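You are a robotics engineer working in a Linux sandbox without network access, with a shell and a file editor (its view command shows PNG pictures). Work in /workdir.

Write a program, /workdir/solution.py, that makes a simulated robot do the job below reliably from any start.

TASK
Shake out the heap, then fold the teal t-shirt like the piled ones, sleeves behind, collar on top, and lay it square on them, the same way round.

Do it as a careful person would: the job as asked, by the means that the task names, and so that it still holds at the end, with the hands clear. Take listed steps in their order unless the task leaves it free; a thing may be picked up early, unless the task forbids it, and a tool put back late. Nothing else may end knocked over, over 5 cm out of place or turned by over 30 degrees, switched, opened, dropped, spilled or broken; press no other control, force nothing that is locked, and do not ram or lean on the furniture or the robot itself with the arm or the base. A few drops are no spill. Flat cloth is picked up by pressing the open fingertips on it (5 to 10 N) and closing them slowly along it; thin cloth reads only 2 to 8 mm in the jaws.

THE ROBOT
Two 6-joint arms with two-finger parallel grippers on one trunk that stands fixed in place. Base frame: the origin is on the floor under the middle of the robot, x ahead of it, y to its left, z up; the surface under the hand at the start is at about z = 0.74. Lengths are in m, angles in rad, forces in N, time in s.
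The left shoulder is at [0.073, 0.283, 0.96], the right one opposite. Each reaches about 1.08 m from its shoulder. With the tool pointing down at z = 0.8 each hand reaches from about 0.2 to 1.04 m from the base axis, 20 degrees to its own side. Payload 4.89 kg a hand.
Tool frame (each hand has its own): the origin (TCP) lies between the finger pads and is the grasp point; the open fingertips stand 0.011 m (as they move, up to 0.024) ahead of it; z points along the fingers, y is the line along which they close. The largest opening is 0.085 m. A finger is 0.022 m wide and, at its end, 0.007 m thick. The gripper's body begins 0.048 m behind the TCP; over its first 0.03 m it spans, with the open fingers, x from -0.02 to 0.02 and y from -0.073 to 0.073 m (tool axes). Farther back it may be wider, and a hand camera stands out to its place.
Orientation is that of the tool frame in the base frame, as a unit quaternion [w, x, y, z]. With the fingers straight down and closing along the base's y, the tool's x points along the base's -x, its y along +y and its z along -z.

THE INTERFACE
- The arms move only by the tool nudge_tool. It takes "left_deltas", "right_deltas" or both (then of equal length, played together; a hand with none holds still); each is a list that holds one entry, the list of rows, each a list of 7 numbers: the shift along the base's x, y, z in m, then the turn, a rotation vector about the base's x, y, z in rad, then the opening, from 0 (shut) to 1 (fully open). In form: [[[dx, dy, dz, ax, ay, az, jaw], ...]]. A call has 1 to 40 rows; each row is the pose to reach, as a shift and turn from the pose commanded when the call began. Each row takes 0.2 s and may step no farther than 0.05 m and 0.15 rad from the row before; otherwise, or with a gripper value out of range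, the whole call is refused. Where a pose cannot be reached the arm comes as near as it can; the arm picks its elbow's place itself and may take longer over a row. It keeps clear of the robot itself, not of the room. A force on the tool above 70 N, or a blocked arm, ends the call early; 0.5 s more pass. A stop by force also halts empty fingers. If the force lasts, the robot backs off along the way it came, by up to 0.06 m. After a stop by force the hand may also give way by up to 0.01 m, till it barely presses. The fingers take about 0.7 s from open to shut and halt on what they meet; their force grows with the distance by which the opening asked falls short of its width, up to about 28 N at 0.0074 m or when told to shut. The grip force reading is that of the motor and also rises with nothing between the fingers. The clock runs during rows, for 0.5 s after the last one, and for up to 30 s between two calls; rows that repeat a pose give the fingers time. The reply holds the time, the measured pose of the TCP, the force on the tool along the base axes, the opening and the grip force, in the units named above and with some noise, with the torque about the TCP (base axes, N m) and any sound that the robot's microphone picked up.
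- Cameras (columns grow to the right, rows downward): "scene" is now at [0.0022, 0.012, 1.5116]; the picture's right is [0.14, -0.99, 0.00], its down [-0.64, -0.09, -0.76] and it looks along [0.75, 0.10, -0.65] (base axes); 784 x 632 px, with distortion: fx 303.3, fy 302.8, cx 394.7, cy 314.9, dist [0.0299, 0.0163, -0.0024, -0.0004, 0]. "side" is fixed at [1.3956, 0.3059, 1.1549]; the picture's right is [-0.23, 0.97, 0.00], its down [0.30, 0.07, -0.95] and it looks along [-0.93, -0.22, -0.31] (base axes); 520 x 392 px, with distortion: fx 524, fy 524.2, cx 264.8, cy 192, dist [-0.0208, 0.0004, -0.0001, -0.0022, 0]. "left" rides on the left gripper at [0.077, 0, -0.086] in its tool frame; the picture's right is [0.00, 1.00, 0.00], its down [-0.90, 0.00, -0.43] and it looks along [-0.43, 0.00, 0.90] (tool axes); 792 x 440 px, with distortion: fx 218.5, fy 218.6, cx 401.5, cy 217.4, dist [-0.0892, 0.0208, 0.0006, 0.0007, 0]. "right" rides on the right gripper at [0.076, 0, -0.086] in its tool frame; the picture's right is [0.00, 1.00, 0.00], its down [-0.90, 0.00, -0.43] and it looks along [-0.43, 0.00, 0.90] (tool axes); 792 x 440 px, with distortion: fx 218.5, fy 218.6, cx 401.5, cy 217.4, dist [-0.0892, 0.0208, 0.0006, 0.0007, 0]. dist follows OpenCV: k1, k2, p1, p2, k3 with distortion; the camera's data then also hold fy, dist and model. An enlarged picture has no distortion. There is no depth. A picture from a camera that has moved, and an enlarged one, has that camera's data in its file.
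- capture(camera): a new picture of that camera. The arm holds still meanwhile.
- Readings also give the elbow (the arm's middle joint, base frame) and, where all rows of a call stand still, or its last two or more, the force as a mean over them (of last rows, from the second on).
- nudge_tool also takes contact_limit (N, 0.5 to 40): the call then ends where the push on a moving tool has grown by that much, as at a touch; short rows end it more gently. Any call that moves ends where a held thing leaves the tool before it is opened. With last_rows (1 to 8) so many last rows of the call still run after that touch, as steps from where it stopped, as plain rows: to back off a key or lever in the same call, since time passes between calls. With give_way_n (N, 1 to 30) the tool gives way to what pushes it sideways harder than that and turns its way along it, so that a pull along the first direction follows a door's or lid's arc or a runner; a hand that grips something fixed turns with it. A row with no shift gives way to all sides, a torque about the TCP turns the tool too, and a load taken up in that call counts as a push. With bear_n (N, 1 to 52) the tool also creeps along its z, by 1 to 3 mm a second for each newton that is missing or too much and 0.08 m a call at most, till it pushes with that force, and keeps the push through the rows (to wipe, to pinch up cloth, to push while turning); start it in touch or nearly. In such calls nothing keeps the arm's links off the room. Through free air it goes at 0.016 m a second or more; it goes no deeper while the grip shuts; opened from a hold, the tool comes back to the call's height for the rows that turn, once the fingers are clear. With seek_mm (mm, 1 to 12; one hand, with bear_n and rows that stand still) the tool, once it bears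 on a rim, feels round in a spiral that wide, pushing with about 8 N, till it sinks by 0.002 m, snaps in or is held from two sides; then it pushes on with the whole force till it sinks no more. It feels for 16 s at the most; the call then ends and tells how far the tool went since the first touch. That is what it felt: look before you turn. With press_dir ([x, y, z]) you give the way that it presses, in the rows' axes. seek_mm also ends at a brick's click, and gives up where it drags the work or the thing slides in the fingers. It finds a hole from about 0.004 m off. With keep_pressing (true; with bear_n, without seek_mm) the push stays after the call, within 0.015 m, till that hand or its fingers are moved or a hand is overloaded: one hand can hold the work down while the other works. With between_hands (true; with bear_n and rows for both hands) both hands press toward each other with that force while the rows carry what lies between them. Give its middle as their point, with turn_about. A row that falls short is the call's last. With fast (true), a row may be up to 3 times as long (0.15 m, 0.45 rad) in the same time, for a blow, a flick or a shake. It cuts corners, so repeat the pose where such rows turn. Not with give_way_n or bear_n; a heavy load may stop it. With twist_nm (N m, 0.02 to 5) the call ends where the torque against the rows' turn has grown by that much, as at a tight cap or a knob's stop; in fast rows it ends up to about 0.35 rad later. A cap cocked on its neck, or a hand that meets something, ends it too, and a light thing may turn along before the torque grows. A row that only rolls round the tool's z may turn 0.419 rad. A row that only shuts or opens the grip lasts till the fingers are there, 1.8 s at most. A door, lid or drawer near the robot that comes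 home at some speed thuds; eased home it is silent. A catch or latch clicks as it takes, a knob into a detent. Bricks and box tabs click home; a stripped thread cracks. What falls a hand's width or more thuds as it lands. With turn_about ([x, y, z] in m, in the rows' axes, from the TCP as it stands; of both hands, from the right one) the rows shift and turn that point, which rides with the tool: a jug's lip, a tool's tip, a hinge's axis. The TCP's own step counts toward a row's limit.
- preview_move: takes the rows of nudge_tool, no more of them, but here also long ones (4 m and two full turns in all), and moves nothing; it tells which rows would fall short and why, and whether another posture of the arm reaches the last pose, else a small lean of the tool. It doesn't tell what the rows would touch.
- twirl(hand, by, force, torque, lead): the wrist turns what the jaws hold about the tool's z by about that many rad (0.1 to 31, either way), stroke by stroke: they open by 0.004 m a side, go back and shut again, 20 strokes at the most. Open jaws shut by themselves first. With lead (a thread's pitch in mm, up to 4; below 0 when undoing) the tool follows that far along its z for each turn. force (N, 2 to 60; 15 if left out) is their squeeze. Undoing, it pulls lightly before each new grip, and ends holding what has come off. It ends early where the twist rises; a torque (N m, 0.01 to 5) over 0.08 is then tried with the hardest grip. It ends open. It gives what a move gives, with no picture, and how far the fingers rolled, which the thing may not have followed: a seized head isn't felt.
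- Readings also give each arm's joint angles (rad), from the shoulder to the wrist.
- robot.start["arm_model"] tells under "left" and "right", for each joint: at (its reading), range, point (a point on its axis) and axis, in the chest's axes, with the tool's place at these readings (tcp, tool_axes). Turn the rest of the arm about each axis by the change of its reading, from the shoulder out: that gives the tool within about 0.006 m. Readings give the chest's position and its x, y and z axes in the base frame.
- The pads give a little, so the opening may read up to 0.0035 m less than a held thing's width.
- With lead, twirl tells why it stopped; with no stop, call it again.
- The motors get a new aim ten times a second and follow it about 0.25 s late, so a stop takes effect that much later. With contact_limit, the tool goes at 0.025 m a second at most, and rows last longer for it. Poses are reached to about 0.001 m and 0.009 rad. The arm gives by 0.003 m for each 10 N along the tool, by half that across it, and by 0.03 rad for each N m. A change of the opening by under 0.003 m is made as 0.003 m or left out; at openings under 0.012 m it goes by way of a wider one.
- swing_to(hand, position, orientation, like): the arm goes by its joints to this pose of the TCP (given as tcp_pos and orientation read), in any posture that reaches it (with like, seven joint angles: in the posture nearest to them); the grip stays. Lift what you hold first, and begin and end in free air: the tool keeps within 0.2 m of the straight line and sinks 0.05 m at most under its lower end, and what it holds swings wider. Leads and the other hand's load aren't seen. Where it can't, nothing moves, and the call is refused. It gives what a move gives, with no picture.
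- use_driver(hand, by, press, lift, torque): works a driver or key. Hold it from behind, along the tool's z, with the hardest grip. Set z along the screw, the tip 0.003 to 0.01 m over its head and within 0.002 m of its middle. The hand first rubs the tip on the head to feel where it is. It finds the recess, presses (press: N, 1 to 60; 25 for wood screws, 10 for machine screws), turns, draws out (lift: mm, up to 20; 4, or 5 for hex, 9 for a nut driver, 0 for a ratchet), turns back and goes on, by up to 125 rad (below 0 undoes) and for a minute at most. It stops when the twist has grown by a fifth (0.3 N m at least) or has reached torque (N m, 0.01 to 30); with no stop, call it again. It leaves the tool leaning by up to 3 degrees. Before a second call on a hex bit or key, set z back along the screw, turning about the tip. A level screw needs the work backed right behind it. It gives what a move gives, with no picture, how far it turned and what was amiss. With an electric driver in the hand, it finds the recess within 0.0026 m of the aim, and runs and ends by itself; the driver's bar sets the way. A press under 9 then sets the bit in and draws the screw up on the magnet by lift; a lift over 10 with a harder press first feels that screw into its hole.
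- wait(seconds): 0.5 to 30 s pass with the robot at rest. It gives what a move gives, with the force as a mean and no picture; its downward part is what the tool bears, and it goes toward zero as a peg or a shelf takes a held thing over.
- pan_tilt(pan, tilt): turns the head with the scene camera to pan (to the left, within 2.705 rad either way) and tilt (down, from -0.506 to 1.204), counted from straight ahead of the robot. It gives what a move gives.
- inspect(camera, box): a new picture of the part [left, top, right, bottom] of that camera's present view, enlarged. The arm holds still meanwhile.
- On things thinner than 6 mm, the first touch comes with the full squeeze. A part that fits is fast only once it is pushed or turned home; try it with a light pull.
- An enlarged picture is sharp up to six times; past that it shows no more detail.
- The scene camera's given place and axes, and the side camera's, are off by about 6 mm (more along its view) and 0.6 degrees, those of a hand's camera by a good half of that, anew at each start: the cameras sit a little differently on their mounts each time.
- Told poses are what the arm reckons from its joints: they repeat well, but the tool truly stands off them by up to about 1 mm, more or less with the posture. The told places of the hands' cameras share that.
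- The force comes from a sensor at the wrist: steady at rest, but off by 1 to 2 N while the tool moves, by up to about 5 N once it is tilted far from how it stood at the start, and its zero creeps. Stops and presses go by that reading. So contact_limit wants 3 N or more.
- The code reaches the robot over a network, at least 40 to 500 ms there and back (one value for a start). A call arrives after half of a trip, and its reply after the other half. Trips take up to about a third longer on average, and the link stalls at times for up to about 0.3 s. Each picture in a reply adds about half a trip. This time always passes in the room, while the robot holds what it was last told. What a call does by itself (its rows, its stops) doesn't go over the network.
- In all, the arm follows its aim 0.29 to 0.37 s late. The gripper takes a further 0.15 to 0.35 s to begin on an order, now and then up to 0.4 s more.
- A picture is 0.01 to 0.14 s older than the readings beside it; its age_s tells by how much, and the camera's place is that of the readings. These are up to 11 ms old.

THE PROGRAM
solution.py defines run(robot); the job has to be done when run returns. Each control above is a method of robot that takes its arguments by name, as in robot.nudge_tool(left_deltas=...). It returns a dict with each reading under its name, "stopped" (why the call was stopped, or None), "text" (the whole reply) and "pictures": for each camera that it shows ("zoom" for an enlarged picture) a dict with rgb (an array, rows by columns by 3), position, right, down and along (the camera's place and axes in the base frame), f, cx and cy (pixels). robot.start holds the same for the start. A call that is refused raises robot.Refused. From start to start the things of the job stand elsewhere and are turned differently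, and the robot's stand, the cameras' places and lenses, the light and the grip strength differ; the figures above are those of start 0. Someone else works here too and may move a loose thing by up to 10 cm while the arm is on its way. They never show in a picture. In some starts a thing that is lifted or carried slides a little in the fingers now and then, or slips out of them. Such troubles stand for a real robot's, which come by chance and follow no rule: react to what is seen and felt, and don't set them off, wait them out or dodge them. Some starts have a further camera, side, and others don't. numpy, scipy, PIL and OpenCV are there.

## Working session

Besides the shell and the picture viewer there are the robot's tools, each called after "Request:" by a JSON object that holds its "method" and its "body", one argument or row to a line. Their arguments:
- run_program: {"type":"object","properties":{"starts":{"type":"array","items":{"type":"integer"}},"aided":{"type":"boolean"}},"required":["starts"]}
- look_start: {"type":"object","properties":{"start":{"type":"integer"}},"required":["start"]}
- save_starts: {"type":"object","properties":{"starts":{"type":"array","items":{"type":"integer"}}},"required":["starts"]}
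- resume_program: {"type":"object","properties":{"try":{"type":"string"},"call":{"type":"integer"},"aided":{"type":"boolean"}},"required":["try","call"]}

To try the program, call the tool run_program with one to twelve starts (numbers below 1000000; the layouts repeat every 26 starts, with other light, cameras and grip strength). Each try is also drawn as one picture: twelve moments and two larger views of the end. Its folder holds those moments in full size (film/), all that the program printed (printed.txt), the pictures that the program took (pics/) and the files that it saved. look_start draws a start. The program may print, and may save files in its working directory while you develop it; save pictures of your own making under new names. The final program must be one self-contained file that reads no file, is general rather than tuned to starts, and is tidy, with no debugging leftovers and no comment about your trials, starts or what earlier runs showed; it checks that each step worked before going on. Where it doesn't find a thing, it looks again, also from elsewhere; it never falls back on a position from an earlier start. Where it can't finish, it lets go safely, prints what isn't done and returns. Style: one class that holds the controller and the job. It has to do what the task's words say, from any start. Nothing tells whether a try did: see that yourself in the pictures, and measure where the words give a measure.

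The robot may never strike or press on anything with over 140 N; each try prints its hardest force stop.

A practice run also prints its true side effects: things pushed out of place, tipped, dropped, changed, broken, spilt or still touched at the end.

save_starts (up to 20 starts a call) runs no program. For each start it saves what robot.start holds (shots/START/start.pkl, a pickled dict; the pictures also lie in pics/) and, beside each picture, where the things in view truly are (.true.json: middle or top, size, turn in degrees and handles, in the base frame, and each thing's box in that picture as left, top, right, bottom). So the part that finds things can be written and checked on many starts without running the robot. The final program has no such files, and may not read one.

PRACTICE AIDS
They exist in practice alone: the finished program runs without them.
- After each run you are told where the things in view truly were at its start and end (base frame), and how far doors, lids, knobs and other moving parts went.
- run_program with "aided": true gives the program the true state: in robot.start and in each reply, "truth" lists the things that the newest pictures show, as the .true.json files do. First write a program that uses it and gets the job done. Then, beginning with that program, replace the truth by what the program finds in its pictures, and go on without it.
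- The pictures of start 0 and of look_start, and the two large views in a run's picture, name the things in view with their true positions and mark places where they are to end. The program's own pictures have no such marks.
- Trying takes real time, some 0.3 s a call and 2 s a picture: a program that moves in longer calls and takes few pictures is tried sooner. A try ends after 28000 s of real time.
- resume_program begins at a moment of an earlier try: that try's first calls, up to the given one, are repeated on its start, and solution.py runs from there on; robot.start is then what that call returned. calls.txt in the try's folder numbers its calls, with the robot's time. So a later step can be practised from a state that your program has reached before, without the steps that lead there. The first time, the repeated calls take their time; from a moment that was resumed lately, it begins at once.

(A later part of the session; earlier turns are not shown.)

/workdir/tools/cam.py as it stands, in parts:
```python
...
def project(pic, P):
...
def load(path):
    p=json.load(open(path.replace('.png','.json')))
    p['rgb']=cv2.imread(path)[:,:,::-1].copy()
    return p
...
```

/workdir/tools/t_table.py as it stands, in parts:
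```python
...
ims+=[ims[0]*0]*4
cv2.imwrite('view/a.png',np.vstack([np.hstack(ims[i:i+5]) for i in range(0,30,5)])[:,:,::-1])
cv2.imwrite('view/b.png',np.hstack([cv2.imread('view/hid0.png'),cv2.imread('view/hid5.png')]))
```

Request:
{"method": "run_program", "body": {
  "starts": [2,3,12,13,22,19],
  "aided": true
}}

```text
start 2: the program ran to its end; ended at 98 s after 45 calls; force stops 0; side effects: none; picture: runs/004_start2/film.png
truly, at the start (base frame, m): teal t-shirt middle [0.704, 0.087, 0.775], its own corners (two of the hem, then the upper outer ends) [[0.626, 0.106, 0.742], [0.708, 0.112, 0.741], [0.703, -0.013, 0.741], [0.658, 0.17, 0.743]], the middle of its top edge [0.786, 0.019, 0.742], 18% lying open; folded teal t-shirt middle [0.472, -0.213, 0.771], turned -97.0 degrees; folded teal t-shirt middle [0.482, -0.216, 0.75], turned -100.0 degrees
truly, at the end (base frame, m): teal t-shirt middle [0.485, 0.349, 0.746], its own corners (two of the hem, then the upper outer ends) [[0.704, 0.514, 0.745], [0.717, 0.173, 0.747], [0.373, 0.082, 0.76], [0.378, 0.585, 0.749]], the middle of its top edge [0.471, 0.342, 0.746], 70% lying open
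ast': True} real 19 clock 67.0  l [0.4, 0.579, 0.9] w0.0684 F[0.1, -0.2, 0.3] | r [0.401, 0.054, 0.9] w0.0684 F[0.2, 0.1, 0.0]
  [30] nudge_tool n=3 {'fast': True} real 6 clock 68.7  l [0.522, 0.468, 1.14] w0.0851 F[-0.3, 0.1, -0.2] | r [0.637, 0.126, 1.14] w0.0851 F[0.1, 0.1, 0.7]
   truth diag open 0.59 [[0.585, 0.321, 0.742], [0.369, 0.073, 0.744], [0.7, 0.221, 0.752], [0.389, 0.58, 0.743]] [0.62, 0.491, 0.742] top 0.788
clear {'left': array([ 0.41353953,  0.57522388,  0.75847695, -0.19222664,  0.        ,
       -0.        ,  0.7       ]), 'right': array([ 0.67976422,  0.23568037,  0.75847695, -0.62761375,  0.        ,
       -0.        ,  0.7       ])} 0.23067397271364448
  [34] nudge_tool n=6 {'fast': True} real 9 clock 72.5  l [0.414, 0.576, 0.763] w0.0597 F[-0.2, 0.8, 2.7] | r [0.679, 0.236, 0.762] w0.0597 F[0.2, 0.1, 1.3]
  [35] nudge_tool n=11 {'bear_n': 7.0} real 124 clock 81.6  l [0.414, 0.575, 0.767] w0.0065 F[-0.7, -0.6, 5.7] | r [0.679, 0.235, 0.767] w0.004 F[-1.2, -0.9, 6.7]
pinch {'left': 0.0065, 'right': 0.004}
  [36] nudge_tool n=8 {'fast': True} real 36 clock 84.1  l [0.63, 0.528, 1.286] w0.0061 F[-0.3, -0.1, -0.2] | r [0.63, 0.106, 1.286] w0.004 F[0.0, 0.4, 0.4]
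  [37] nudge_tool n=7 {'contact_limit': 4.0} real 23 clock 86.5 stopped in row 3 (left hand): the force on the tool changed by as much as was asked; the commanded pose now lies on the row's line, as far along as the tool got l [0.629, 0.557, 1.288] w0.0061 F[-0.3, -2.4, 0.1] | r [0.63, 0.077, 1.286] w0.004 F[-0.1, 3.1, 0.0]
      ! stopped in row 3 (left hand): the force on the tool changed by as much as was asked; the commanded pose now lies on the row's line, as far along as the tool got
separation 0.4685010405815996
  [38] nudge_tool n=9 {'fast': True} real 31 clock 89.4  l [0.63, 0.551, 1.29] w0.0061 F[0.0, -1.9, 0.3] | r [0.63, 0.082, 1.291] w0.004 F[0.0, 1.3, 0.2]
  [40] nudge_tool n=10 {'fast': True} real 37 clock 92.9  l [0.401, 0.551, 0.78] w0.0061 F[0.1, -1.7, 0.3] | r [0.401, 0.083, 0.78] w0.004 F[0.5, 1.8, 0.4]
  [41] nudge_tool n=5 {'fast': True} real 14 clock 94.8  l [0.401, 0.552, 0.9] w0.0684 F[-0.3, 0.3, -0.2] | r [0.401, 0.083, 0.9] w0.0688 F[-0.5, 0.0, 0.1]
  [42] nudge_tool n=6 {'fast': True} real 3 clock 96.9  l [0.555, 0.468, 1.139] w0.0847 F[-0.4, 0.1, -0.1] | r [0.664, 0.125, 1.141] w0.0851 F[0.5, -0.9, -0.1]
   truth flat open 0.7 [[0.704, 0.514, 0.745], [0.717, 0.173, 0.747], [0.373, 0.082, 0.76], [0.378, 0.585, 0.749]] [0.471, 0.342, 0.746] top 0.778

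start 3: the program ran to its end; ended at 89 s after 45 calls; force stops 0; side effects: none; picture: runs/004_start3/film.png
truly, at the start (base frame, m): teal t-shirt middle [0.72, 0.069, 0.775], its own corners (two of the hem, then the upper outer ends) [[0.643, 0.05, 0.742], [0.712, 0.093, 0.741], [0.768, -0.019, 0.741], [0.641, 0.12, 0.743]], the middle of its top edge [0.825, 0.049, 0.742], 18% lying open; folded teal t-shirt middle [0.503, -0.217, 0.771], turned -86.0 degrees; folded teal t-shirt middle [0.514, -0.21, 0.75], turned -89.0 degrees
truly, at the end (base frame, m): teal t-shirt middle [0.502, 0.37, 0.749], its own corners (two of the hem, then the upper outer ends) [[0.691, 0.505, 0.742], [0.728, 0.207, 0.755], [0.415, 0.15, 0.752], [0.428, 0.488, 0.77]], the middle of its top edge [0.475, 0.411, 0.759], 56% lying open
 {'fast': True} real 45 clock 60.4  l [0.411, 0.565, 0.9] w0.0689 F[0.0, -0.1, -0.2] | r [0.411, 0.061, 0.901] w0.0689 F[0.0, 0.1, -0.5]
  [30] nudge_tool n=3 {'fast': True} real 2 clock 61.8  l [0.534, 0.464, 1.14] w0.0851 F[-0.1, 0.6, -0.3] | r [0.644, 0.121, 1.14] w0.0851 F[-0.5, 0.2, 0.0]
   truth diag open 0.55 [[0.581, 0.251, 0.75], [0.4, 0.07, 0.742], [0.689, 0.293, 0.745], [0.461, 0.542, 0.741]] [0.551, 0.539, 0.742] top 0.784
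clear {'left': array([0.46011723, 0.51701559, 0.76090391, 1.53547836, 0.        ,
       0.        , 0.55      ]), 'right': array([0.67119858, 0.30336803, 0.76267258, 0.22751343, 0.19484605,
       0.04511115, 0.55      ])} 0.15086427325228702
  [34] nudge_tool n=6 {'fast': True} real 10 clock 64.7  l [0.461, 0.518, 0.768] w0.0476 F[0.0, 0.0, 7.2] | r [0.671, 0.304, 0.767] w0.0465 F[-0.7, 0.3, 0.6]
  [35] nudge_tool n=11 {'bear_n': 7.0} real 139 clock 74.3  l [0.461, 0.517, 0.771] w0.0084 F[0.1, -0.4, 7.1] | r [0.672, 0.304, 0.768] w0.0056 F[-1.0, -0.5, 6.8]
pinch {'left': 0.0084, 'right': 0.0056}
  [36] nudge_tool n=9 {'fast': True} real 49 clock 77.8  l [0.879, 0.458, 1.287] w0.0077 F[0.4, 0.2, -1.1] | r [0.88, 0.169, 1.286] w0.0032 F[0.2, 0.4, -0.4]
  [37] nudge_tool n=7 {'contact_limit': 4.0} real 19 clock 79.7 stopped in row 2 (left hand): the force on the tool changed by as much as was asked; the commanded pose now lies on the row's line, as far along as the tool got l [0.88, 0.477, 1.288] w0.0077 F[0.3, -3.0, -0.8] | r [0.88, 0.15, 1.286] w0.0032 F[-0.3, 3.3, -0.8]
      ! stopped in row 2 (left hand): the force on the tool changed by as much as was asked; the commanded pose now lies on the row's line, as far along as the tool got
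separation 0.3153000611060133
  [38] nudge_tool n=9 {'fast': True} real 29 clock 82.4  l [0.88, 0.472, 1.291] w0.0077 F[0.3, -1.3, -0.4] | r [0.88, 0.155, 1.291] w0.0032 F[-0.1, 1.6, -0.5]
  [40] nudge_tool n=9 {'fast': True} real 37 clock 85.1  l [0.409, 0.47, 0.78] w0.0077 F[0.5, -3.0, 2.3] | r [0.41, 0.155, 0.78] w0.0032 F[0.2, 3.7, 0.0]
  [41] nudge_tool n=5 {'fast': True} real 25 clock 86.9  l [0.41, 0.471, 0.899] w0.0679 F[-0.1, 0.0, 0.4] | r [0.411, 0.155, 0.899] w0.0689 F[0.0, 0.2, -0.1]
  [42] nudge_tool n=4 {'fast': True} real 5 clock 88.7  l [0.566, 0.466, 1.14] w0.0851 F[0.0, 0.2, 0.0] | r [0.67, 0.12, 1.141] w0.0851 F[-0.5, -0.3, 0.3]
   truth flat open 0.56 [[0.691, 0.505, 0.742], [0.728, 0.207, 0.755], [0.415, 0.15, 0.752], [0.428, 0.488, 0.77]] [0.475, 0.411, 0.759] top 0.791

start 12: the program ran to its end; ended at 86 s after 45 calls; force stops 0; side effects: none; picture: runs/004_start12/film.png
truly, at the start (base frame, m): teal t-shirt middle [0.675, 0.028, 0.775], its own corners (two of the hem, then the upper outer ends) [[0.595, 0.034, 0.742], [0.674, 0.054, 0.741], [0.693, -0.07, 0.741], [0.615, 0.102, 0.743]], the middle of its top edge [0.768, -0.023, 0.742], 18% lying open; folded teal t-shirt middle [0.532, -0.268, 0.771], turned -89.0 degrees; folded teal t-shirt middle [0.541, -0.264, 0.75], turned -92.0 degrees
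truly, at the end (base frame, m): teal t-shirt middle [0.509, 0.255, 0.746], its own corners (two of the hem, then the upper outer ends) [[0.729, 0.426, 0.742], [0.738, 0.081, 0.747], [0.418, 0.008, 0.747], [0.417, 0.513, 0.741]], the middle of its top edge [0.512, 0.261, 0.746], 70% lying open
st': True} real 30 clock 61.2  l [0.418, 0.523, 0.9] w0.0677 F[0.3, 0.0, -0.1] | r [0.418, -0.0, 0.9] w0.0683 F[0.1, 0.0, -0.7]
  [30] nudge_tool n=4 {'fast': True} real 5 clock 63.8  l [0.551, 0.418, 1.14] w0.0847 F[0.4, 0.0, -0.3] | r [0.669, 0.092, 1.14] w0.0853 F[0.0, 0.2, -0.2]
   truth diag open 0.66 [[0.581, 0.218, 0.742], [0.396, -0.001, 0.743], [0.715, 0.124, 0.753], [0.387, 0.522, 0.742]] [0.629, 0.386, 0.742] top 0.77
clear {'left': array([0.39819545, 0.49964688, 0.76090391, 0.46432369, 0.        ,
       0.        , 0.55      ]), 'right': array([0.69258323, 0.13506744, 0.76090391, 1.11219126, 0.        ,
       0.        , 0.55      ])} 0.29670460868694665
  [34] nudge_tool n=5 {'fast': True} real 15 clock 66.4  l [0.398, 0.5, 0.765] w0.0469 F[0.2, 0.3, 0.3] | r [0.693, 0.135, 0.765] w0.0469 F[-0.5, 0.5, 0.1]
  [35] nudge_tool n=11 {'bear_n': 7.0} real 61 clock 71.5  l [0.399, 0.499, 0.766] w0.0037 F[1.8, -1.0, 4.7] | r [0.692, 0.136, 0.766] w0.0037 F[-1.8, 1.0, 6.7]
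pinch {'left': 0.0037, 'right': 0.0037}
  [36] nudge_tool n=8 {'fast': True} real 39 clock 74.7  l [0.629, 0.49, 1.288] w0.0037 F[0.0, -0.6, -0.4] | r [0.631, 0.033, 1.285] w0.0037 F[-0.2, 1.1, -0.9]
  [37] nudge_tool n=7 {'contact_limit': 4.0} real 23 clock 76.5 stopped in row 2 (right hand): the force on the tool changed by as much as was asked; the commanded pose now lies on the row's line, as far along as the tool got l [0.63, 0.511, 1.287] w0.0037 F[-0.1, -3.7, -0.4] | r [0.63, 0.014, 1.285] w0.0037 F[-0.6, 3.4, -0.9]
      ! stopped in row 2 (right hand): the force on the tool changed by as much as was asked; the commanded pose now lies on the row's line, as far along as the tool got
separation 0.4849001609981627
  [38] nudge_tool n=9 {'fast': True} real 36 clock 79.3  l [0.63, 0.504, 1.29] w0.0037 F[0.1, -2.2, -0.4] | r [0.631, 0.019, 1.291] w0.0037 F[-0.6, 2.6, -0.4]
  [40] nudge_tool n=9 {'fast': True} real 36 clock 82.1  l [0.417, 0.505, 0.781] w0.0037 F[0.0, -1.9, 0.4] | r [0.417, 0.019, 0.78] w0.0037 F[-0.3, 1.8, 0.2]
  [41] nudge_tool n=5 {'fast': True} real 17 clock 83.9  l [0.418, 0.505, 0.9] w0.068 F[0.3, -0.6, -0.4] | r [0.418, 0.018, 0.901] w0.068 F[-0.7, -0.1, 0.0]
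  [42] nudge_tool n=4 {'fast': True} real 2 clock 85.7  l [0.584, 0.42, 1.14] w0.0847 F[0.1, 0.0, -0.2] | r [0.681, 0.08, 1.14] w0.0853 F[-0.4, 0.1, -0.4]
   truth flat open 0.7 [[0.729, 0.426, 0.742], [0.738, 0.081, 0.747], [0.418, 0.008, 0.747], [0.417, 0.513, 0.741]] [0.512, 0.261, 0.746] top 0.769

start 13: the program ran to its end; ended at 102 s after 45 calls; force stops 0; side effects: none; picture: runs/004_start13/film.png
truly, at the start (base frame, m): teal t-shirt middle [0.698, 0.087, 0.775], its own corners (two of the hem, then the upper outer ends) [[0.619, 0.101, 0.742], [0.7, 0.113, 0.741], [0.706, -0.012, 0.741], [0.646, 0.166, 0.743]], the middle of its top edge [0.786, 0.027, 0.742], 18% lying open; folded teal t-shirt middle [0.511, -0.201, 0.771], turned -96.0 degrees; folded teal t-shirt middle [0.52, -0.203, 0.75], turned -98.0 degrees
truly, at the end (base frame, m): teal t-shirt middle [0.493, 0.318, 0.746], its own corners (two of the hem, then the upper outer ends) [[0.699, 0.495, 0.742], [0.722, 0.158, 0.742], [0.407, 0.063, 0.749], [0.411, 0.577, 0.741]], the middle of its top edge [0.5, 0.319, 0.746], 69% lying open
t': True} real 14 clock 72.2  l [0.408, 0.596, 0.9] w0.0684 F[0.1, -0.5, 0.0] | r [0.408, 0.061, 0.9] w0.068 F[-0.1, 0.1, -1.0]
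  [30] nudge_tool n=3 {'fast': True} real 2 clock 73.8  l [0.526, 0.479, 1.14] w0.0853 F[-0.2, -0.3, -1.2] | r [0.646, 0.139, 1.14] w0.0853 F[-1.0, -0.3, -0.3]
   truth diag open 0.69 [[0.551, 0.29, 0.746], [0.388, 0.065, 0.743], [0.721, 0.227, 0.753], [0.389, 0.622, 0.741]] [0.63, 0.49, 0.742] top 0.761
clear {'left': array([0.40230758, 0.60083616, 0.76255826, 0.56131908, 0.        ,
       0.        , 0.4       ]), 'right': array([0.69920427, 0.23932508, 0.76307984, 1.11210466, 0.02213877,
       0.04483163, 0.4       ])} 0.2370953090660068
  [34] nudge_tool n=5 {'fast': True} real 16 clock 78.9  l [0.401, 0.601, 0.766] w0.0335 F[0.4, -0.2, 2.2] | r [0.699, 0.239, 0.767] w0.0344 F[0.3, 0.1, 0.5]
  [35] nudge_tool n=11 {'bear_n': 7.0} real 72 clock 84.4  l [0.402, 0.601, 0.767] w0.0032 F[0.6, -0.5, 5.7] | r [0.7, 0.24, 0.767] w0.0024 F[-0.6, 0.7, 6.7]
pinch {'left': 0.0032, 'right': 0.0024}
  [36] nudge_tool n=9 {'fast': True} real 37 clock 87.3  l [0.88, 0.556, 1.287] w0.0032 F[-0.1, -0.5, 0.6] | r [0.88, 0.098, 1.286] w0.0024 F[-2.7, -0.8, -0.5]
  [37] nudge_tool n=7 {'contact_limit': 4.0} real 19 clock 89.6 stopped in row 2 (left hand): the force on the tool changed by as much as was asked; the commanded pose now lies on the row's line, as far along as the tool got l [0.88, 0.579, 1.287] w0.0032 F[-0.6, -3.6, 0.5] | r [0.88, 0.078, 1.285] w0.0024 F[-2.6, 2.4, -0.7]
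      ! stopped in row 2 (left hand): the force on the tool changed by as much as was asked; the commanded pose now lies on the row's line, as far along as the tool got
separation 0.4890000099800398
  [38] nudge_tool n=9 {'fast': True} real 27 clock 92.4  l [0.88, 0.574, 1.29] w0.0032 F[-0.5, -2.2, 0.6] | r [0.88, 0.084, 1.29] w0.0024 F[-3.3, 0.8, -0.9]
  [40] nudge_tool n=9 {'fast': True} real 30 clock 95.8  l [0.406, 0.573, 0.78] w0.0032 F[0.4, -2.8, -0.1] | r [0.407, 0.084, 0.781] w0.0024 F[1.2, 3.4, 0.1]
  [41] nudge_tool n=5 {'fast': True} real 17 clock 98.3  l [0.407, 0.574, 0.901] w0.0688 F[-0.2, -0.7, -0.5] | r [0.408, 0.084, 0.9] w0.0684 F[-0.2, 0.0, 0.0]
  [42] nudge_tool n=3 {'fast': True} real 3 clock 100.0  l [0.559, 0.48, 1.14] w0.0853 F[-0.1, -0.3, -0.3] | r [0.656, 0.124, 1.141] w0.0853 F[-0.3, -0.6, 0.2]
   truth flat open 0.69 [[0.699, 0.495, 0.742], [0.722, 0.158, 0.742], [0.407, 0.063, 0.749], [0.411, 0.577, 0.741]] [0.5, 0.319, 0.746] top 0.767

start 22: the program ran to its end; ended at 92 s after 45 calls; force stops 0; side effects: none; picture: runs/004_start22/film.png
truly, at the start (base frame, m): teal t-shirt middle [0.678, 0.058, 0.775], its own corners (two of the hem, then the upper outer ends) [[0.599, 0.072, 0.742], [0.68, 0.084, 0.741], [0.685, -0.041, 0.741], [0.626, 0.138, 0.743]], the middle of its top edge [0.765, -0.003, 0.742], 18% lying open; folded teal t-shirt middle [0.565, -0.272, 0.771], turned -85.0 degrees; folded teal t-shirt middle [0.577, -0.264, 0.75], turned -88.0 degrees
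truly, at the end (base frame, m): teal t-shirt middle [0.522, 0.275, 0.745], its own corners (two of the hem, then the upper outer ends) [[0.749, 0.435, 0.744], [0.752, 0.091, 0.749], [0.416, 0.011, 0.757], [0.418, 0.535, 0.741]], the middle of its top edge [0.505, 0.275, 0.746], 73% lying open
 clock 61.6  l [0.424, 0.526, 0.9] w0.068 F[-0.1, 0.0, 0.2] | r [0.424, -0.009, 0.9] w0.0684 F[-0.2, -0.4, 0.0]
  [30] nudge_tool n=4 {'fast': True} real 3 clock 63.2  l [0.559, 0.415, 1.14] w0.0853 F[0.1, -0.2, 0.1] | r [0.673, 0.087, 1.142] w0.0853 F[0.1, -0.4, 0.0]
   truth diag open 0.64 [[0.602, 0.231, 0.742], [0.419, -0.007, 0.745], [0.733, 0.141, 0.749], [0.405, 0.538, 0.742]] [0.651, 0.414, 0.742] top 0.774
clear {'left': array([ 0.42528785,  0.52339167,  0.76255826, -0.62405819,  0.        ,
       -0.        ,  0.4       ]), 'right': array([ 0.71333748,  0.15643973,  0.76255826, -0.66567357,  0.        ,
       -0.        ,  0.4       ])} 0.2767747184105955
  [34] nudge_tool n=6 {'fast': True} real 16 clock 67.0  l [0.426, 0.524, 0.766] w0.0346 F[0.1, -0.2, 1.1] | r [0.713, 0.157, 0.766] w0.0335 F[0.4, -0.1, 1.0]
  [35] nudge_tool n=11 {'bear_n': 7.0} real 112 clock 75.9  l [0.426, 0.523, 0.766] w0.0065 F[-0.9, -1.0, 7.3] | r [0.713, 0.157, 0.766] w0.0047 F[-0.7, -0.5, 7.0]
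pinch {'left': 0.0065, 'right': 0.0047}
  [36] nudge_tool n=8 {'fast': True} real 38 clock 79.0  l [0.629, 0.487, 1.289] w0.0061 F[0.1, -0.5, -0.6] | r [0.63, 0.03, 1.286] w0.0032 F[-0.5, 0.1, -0.2]
  [37] nudge_tool n=7 {'contact_limit': 4.0} real 22 clock 81.4 stopped in row 3 (left hand): the force on the tool changed by as much as was asked; the commanded pose now lies on the row's line, as far along as the tool got l [0.63, 0.518, 1.288] w0.0061 F[-0.4, -3.7, 0.1] | r [0.63, -0.002, 1.288] w0.0032 F[0.1, 2.8, -0.3]
      ! stopped in row 3 (left hand): the force on the tool changed by as much as was asked; the commanded pose now lies on the row's line, as far along as the tool got
separation 0.5082000865051831
  [38] nudge_tool n=9 {'fast': True} real 26 clock 84.1  l [0.63, 0.513, 1.291] w0.0061 F[0.1, -2.5, 0.1] | r [0.63, 0.004, 1.29] w0.0032 F[-0.4, 1.1, -0.3]
  [40] nudge_tool n=9 {'fast': True} real 28 clock 87.1  l [0.424, 0.511, 0.78] w0.0061 F[0.3, -2.1, 0.3] | r [0.424, 0.003, 0.78] w0.0032 F[0.3, 2.1, 0.0]
  [41] nudge_tool n=5 {'fast': True} real 13 clock 89.6  l [0.425, 0.512, 0.899] w0.068 F[0.5, 0.0, 0.7] | r [0.424, 0.004, 0.901] w0.068 F[-0.1, -0.1, 0.0]
  [42] nudge_tool n=6 {'fast': True} real 3 clock 91.7  l [0.591, 0.415, 1.14] w0.085 F[0.8, -0.7, 0.6] | r [0.685, 0.074, 1.139] w0.0853 F[-0.2, -0.3, 0.1]
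   truth flat open 0.73 [[0.749, 0.435, 0.744], [0.752, 0.091, 0.749], [0.416, 0.011, 0.757], [0.418, 0.535, 0.741]] [0.505, 0.275, 0.746] top 0.769

start 19: the program ran to its end; ended at 88 s after 45 calls; force stops 0; side effects: none; picture: runs/004_start19/film.png
truly, at the start (base frame, m): teal t-shirt middle [0.775, 0.026, 0.775], its own corners (two of the hem, then the upper outer ends) [[0.696, 0.019, 0.742], [0.771, 0.051, 0.741], [0.808, -0.068, 0.741], [0.704, 0.089, 0.743]], the middle of its top edge [0.875, -0.01, 0.742], 18% lying open; folded teal t-shirt middle [0.568, -0.271, 0.771], turned -89.0 degrees; folded teal t-shirt middle [0.576, -0.267, 0.75], turned -92.0 degrees
truly, at the end (base frame, m): teal t-shirt middle [0.572, 0.28, 0.746], its own corners (two of the hem, then the upper outer ends) [[0.778, 0.446, 0.744], [0.793, 0.103, 0.746], [0.481, 0.018, 0.756], [0.479, 0.532, 0.746]], the middle of its top edge [0.57, 0.277, 0.752], 68% lying open
58.4  l [0.489, 0.532, 0.9] w0.0687 F[-0.2, -0.8, -0.6] | r [0.488, -0.013, 0.9] w0.0681 F[0.4, 0.2, -0.9]
  [30] nudge_tool n=3 {'fast': True} real 2 clock 59.8  l [0.628, 0.417, 1.14] w0.0852 F[-0.4, -0.4, -0.4] | r [0.701, 0.064, 1.141] w0.0852 F[-0.5, 0.4, -0.8]
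   truth diag open 0.59 [[0.657, 0.268, 0.742], [0.451, 0.04, 0.746], [0.774, 0.17, 0.752], [0.461, 0.532, 0.741]] [0.708, 0.444, 0.742] top 0.779
clear {'left': array([ 0.48561438,  0.52762595,  0.76255826, -0.17586733,  0.        ,
       -0.        ,  0.4       ]), 'right': array([ 0.75649042,  0.18386913,  0.76354373, -0.33279668,  0.09451324,
       -0.03266875,  0.4       ])} 0.23997954463601795
  [34] nudge_tool n=5 {'fast': True} real 31 clock 63.2  l [0.486, 0.529, 0.767] w0.0336 F[0.1, -0.4, 0.3] | r [0.757, 0.184, 0.767] w0.0345 F[0.3, 0.0, 0.4]
  [35] nudge_tool n=11 {'bear_n': 7.0} real 149 clock 72.7  l [0.486, 0.529, 0.766] w0.006 F[0.4, 1.3, 6.9] | r [0.758, 0.184, 0.767] w0.0033 F[-0.5, -1.0, 6.8]
pinch {'left': 0.006, 'right': 0.0033}
  [36] nudge_tool n=9 {'fast': True} real 42 clock 75.3  l [0.879, 0.473, 1.287] w0.0039 F[-0.3, -0.5, -1.0] | r [0.879, 0.043, 1.286] w0.0033 F[0.6, -1.5, -1.7]
  [37] nudge_tool n=7 {'contact_limit': 4.0} real 51 clock 78.1 stopped in row 3 (right hand): the force on the tool changed by as much as was asked; the commanded pose now lies on the row's line, as far along as the tool got l [0.88, 0.516, 1.288] w0.0045 F[-0.7, -3.6, -0.7] | r [0.88, 0.001, 1.286] w0.0033 F[1.3, 1.6, -1.6]
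      ! stopped in row 3 (right hand): the force on the tool changed by as much as was asked; the commanded pose now lies on the row's line, as far along as the tool got
separation 0.5028003496502309
  [38] nudge_tool n=9 {'fast': True} real 40 clock 80.8  l [0.88, 0.512, 1.29] w0.0045 F[-0.9, -2.9, -0.9] | r [0.88, 0.006, 1.29] w0.0033 F[1.0, 0.9, -1.9]
  [40] nudge_tool n=8 {'fast': True} real 32 clock 83.2  l [0.488, 0.509, 0.78] w0.0045 F[-0.1, -3.2, -0.3] | r [0.488, 0.008, 0.78] w0.0027 F[0.7, 3.2, 0.4]
  [41] nudge_tool n=5 {'fast': True} real 15 clock 85.8  l [0.489, 0.51, 0.9] w0.0687 F[-0.7, -0.9, -0.3] | r [0.49, 0.008, 0.901] w0.0684 F[0.2, 0.4, -0.4]
  [42] nudge_tool n=5 {'fast': True} real 2 clock 87.5  l [0.661, 0.418, 1.139] w0.0849 F[-0.2, -0.4, 0.2] | r [0.712, 0.052, 1.14] w0.0852 F[-0.2, -0.6, -0.5]
   truth flat open 0.68 [[0.778, 0.446, 0.744], [0.793, 0.103, 0.746], [0.481, 0.018, 0.756], [0.479, 0.532, 0.746]] [0.57, 0.277, 0.752] top 0.774
```

```bash
cd /workdir; ls runs; for d in runs/004*; do stat -c '%n %y' $d/solution.py $d/film.png; done
```

```text
003_start19
003_start2
004_start12
004_start13
004_start19
004_start2
004_start22
004_start3
runs/004_start12/solution.py 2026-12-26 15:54:17.149787853 +0000
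runs/004_start12/film.png 1970-01-01 00:00:00.000000000 +0000
runs/004_start13/solution.py 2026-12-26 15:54:16.505577693 +0000
runs/004_start13/film.png 1970-01-01 00:00:00.000000000 +0000
runs/004_start19/solution.py 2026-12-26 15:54:16.774756871 +0000
runs/004_start19/film.png 1970-01-01 00:00:00.000000000 +0000
runs/004_start2/solution.py 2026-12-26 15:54:16.276777551 +0000
runs/004_start2/film.png 1970-01-01 00:00:00.000000000 +0000
runs/004_start22/solution.py 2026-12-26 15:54:16.064363696 +0000
runs/004_start22/film.png 1970-01-01 00:00:00.000000000 +0000
runs/004_start3/solution.py 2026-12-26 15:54:17.041284293 +0000
runs/004_start3/film.png 1970-01-01 00:00:00.000000000 +0000
```

```bash
cd /workdir; cat > tools/sheet.py <<'E'
import sys,glob,cv2,numpy as np,re
# sheet.py runprefix pattern scale [x0 x1 y0 y1]
pre,pat,sc=sys.argv[1],sys.argv[2],float(sys.argv[3])
x0,x1,y0,y1=map(float,sys.argv[4:8]) if len(sys.argv)>7 else (0.25,1.1,-0.25,0.8)
rows=[]
for d in sorted(sum([glob.glob(f'runs/{p}*') for p in pre.split(',')],[])):
    r=[]
    for f in sorted(glob.glob(d+'/d*.png')):
        if not re.search(pat,f.split('/')[-1]): continue
        im=cv2.imread(f)[::-1,::-1][int((x0-.1)/.0025):int((x1-.1)/.0025),int((y0+1.1)/.0025):int((y1+1.1)/.0025)][::-1,::-1]
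        im=cv2.resize(im,None,fx=sc,fy=sc,interpolation=cv2.INTER_AREA if sc<1 else cv2.INTER_CUBIC)
        cv2.putText(im,d.split('start')[-1]+' '+f.split('/')[-1][1:-4],(3,14),0,.5,(255,255,255),1); r.append(im)
    if r: rows.append(r)
n=max(map(len,rows)); z=np.zeros_like(rows[0][0]); per=max(1,1900//z.shape[1])
if n<=per//2 or len(rows)==1:
    flat=[i for r in rows for i in r+[z]*(n-len(r))]; per=per//n*n if n<=per else per; per=min(per,len(flat))
    rows=[flat[i:i+per] for i in range(0,len(flat),per)]; n=per
elif n>per:
    rows=[r[i:i+per] for r in rows for i in range(0,len(r),per)]; n=per
out=np.vstack([np.hstack(r+[z]*(n-len(r))) for r in rows]); cv2.imwrite('view/a.png',out); print(out.shape)
E
python3 tools/sheet.py 004 'line|diag|flat' 0.9; grep -h -A0 'bear_n' runs/004_start13/printed.txt | cut -c1-200; cat runs/004_start13/calls.txt | tr '\n' ';'
```

```text
(1836, 1512, 3)
  [15] nudge_tool n=11 {'bear_n': 7.0} real 150 clock 39.9  l [0.59, 0.168, 0.767] w0.0027 F[0.0, -0.7, 6.9] | r [0.507, -0.302, 1.14] w0.0853 F[0.7, -0.5, 0.0]
--
  [23] nudge_tool n=11 {'bear_n': 7.0} real 111 clock 58.4  l [0.608, 0.719, 0.78] w0.0027 F[0.4, -0.6, -0.6] | r [0.592, 0.224, 0.766] w0.0032 F[1.0, 0.1, 7.2]
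--
  [35] nudge_tool n=11 {'bear_n': 7.0} real 72 clock 84.4  l [0.402, 0.601, 0.767] w0.0032 F[0.6, -0.5, 5.7] | r [0.7, 0.24, 0.767] w0.0024 F[-0.6, 0.7, 6.7]
1 1.4 s nudge_tool;2 1.7 s capture;3 2.3 s capture;4 2.9 s capture;5 13.5 s nudge_tool;6 16.9 s nudge_tool;7 17.2 s capture;8 20.0 s nudge_tool;9 23.1 s nudge_tool;10 25.8 s nudge_tool;11 26.1 s capture;12 26.7 s capture;13 27.2 s capture;14 30.8 s nudge_tool;15 39.9 s nudge_tool;16 43.9 s nudge_tool;17 44.2 s capture;18 48.2 s nudge_tool;19 50.0 s nudge_tool;20 50.4 s capture;21 50.9 s capture;22 53.7 s nudge_tool;23 58.4 s nudge_tool;24 61.1 s nudge_tool;25 63.7 s nudge_tool;26 66.8 s nudge_tool;27 67.2 s capture;28 70.1 s nudge_tool;29 72.2 s nudge_tool;30 73.8 s nudge_tool;31 74.2 s capture;32 74.8 s capture;33 75.3 s capture;34 78.9 s nudge_tool;35 84.4 s nudge_tool;36 87.3 s nudge_tool;37 89.6 s nudge_tool;38 92.4 s nudge_tool;39 92.8 s capture;40 95.8 s nudge_tool;41 98.3 s nudge_tool;42 100.0 s nudge_tool;43 100.3 s capture;44 100.9 s capture;45 101.4 s capture;
```

View /workdir/view/a.png

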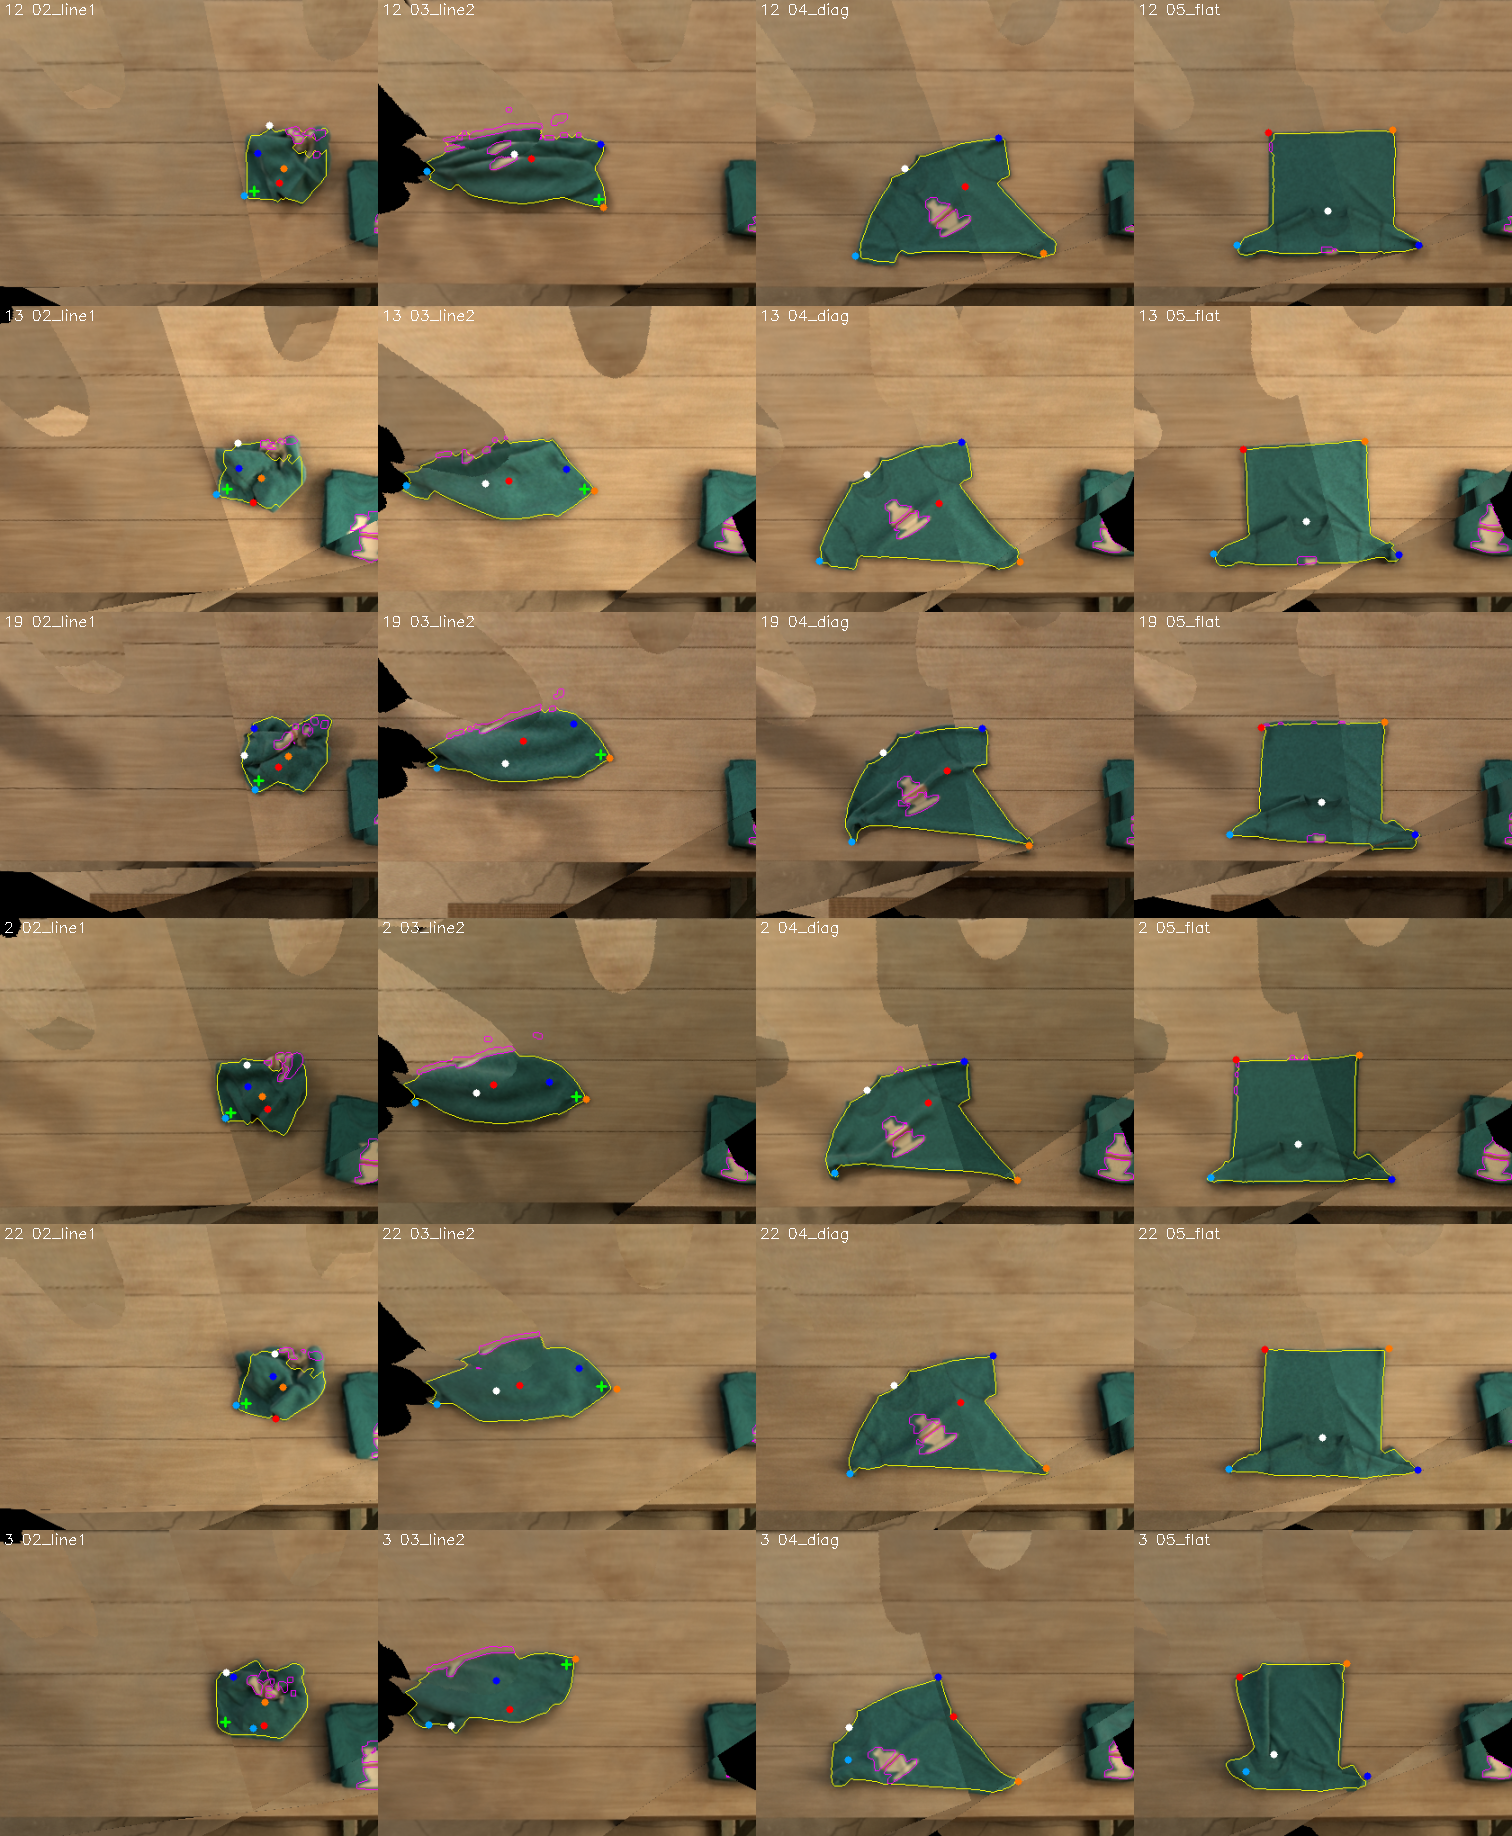

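```bash
cd /workdir; cat > tools/meas.py <<'E'
import sys; sys.path.insert(0,'tools')
from cam import *
def tv(pic,c,ang,z,half=0.33,res=0.001):
    a=np.arange(-half,half,res); V,U=np.meshgrid(-a,a,indexing='ij')
    ey=np.array([np.cos(ang),np.sin(ang)]); ex=np.array([ey[1],-ey[0]])
    P=np.dstack([c[0]+U*ex[0]+V*ey[0],c[1]+U*ex[1]+V*ey[1],np.full_like(U,z)])
    uv=project(pic,P).astype(np.float32); im=cv2.remap(pic['rgb'],uv[...,0],uv[...,1],cv2.INTER_CUBIC)
    im=(255*(im/255.)**0.75).astype(np.uint8)
    for k in range(-3,4):
        i=int(round((half+0.1*k)/res)); 
        if 0<=i<len(a): im[i,::4]=255; im[::4,i]=255
    return im
d=pickle.load(open('runs/004_start13/d04_diag.pkl','rb'))
t=d['truth'][0]; C=np.array(t['own_corners']); n=np.array(t['neck'])
up=C[3]-C[2]; ang=np.arctan2(up[1],up[0])-np.pi/2; print(np.degrees(ang),np.linalg.norm(up),C,n)
e=np.array([np.cos(ang),np.sin(ang)])
a=tv(d['pictures']['left'],n[:2]-0.2*e,ang,0.744)
d2=pickle.load(open('runs/004_start22/d05_flat.pkl','rb'))
b=tv(d2['pictures']['left'],[0.55,0.27],np.pi,0.744)
p=load('runs/003_start19/pics/004_right.png')
c=tv(p,[0.568,-0.271],np.radians(1),0.781,half=0.165,res=0.0005)
cv2.imwrite('view/a.png',np.hstack([a,b,c])[:,:,::-1])
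E
python3 tools/meas.py
```

```text
40.04726401393006 0.5161327348657514 [[0.551 0.29  0.746]
 [0.388 0.065 0.743]
 [0.721 0.227 0.753]
 [0.389 0.622 0.741]] [0.63  0.49  0.742]
```

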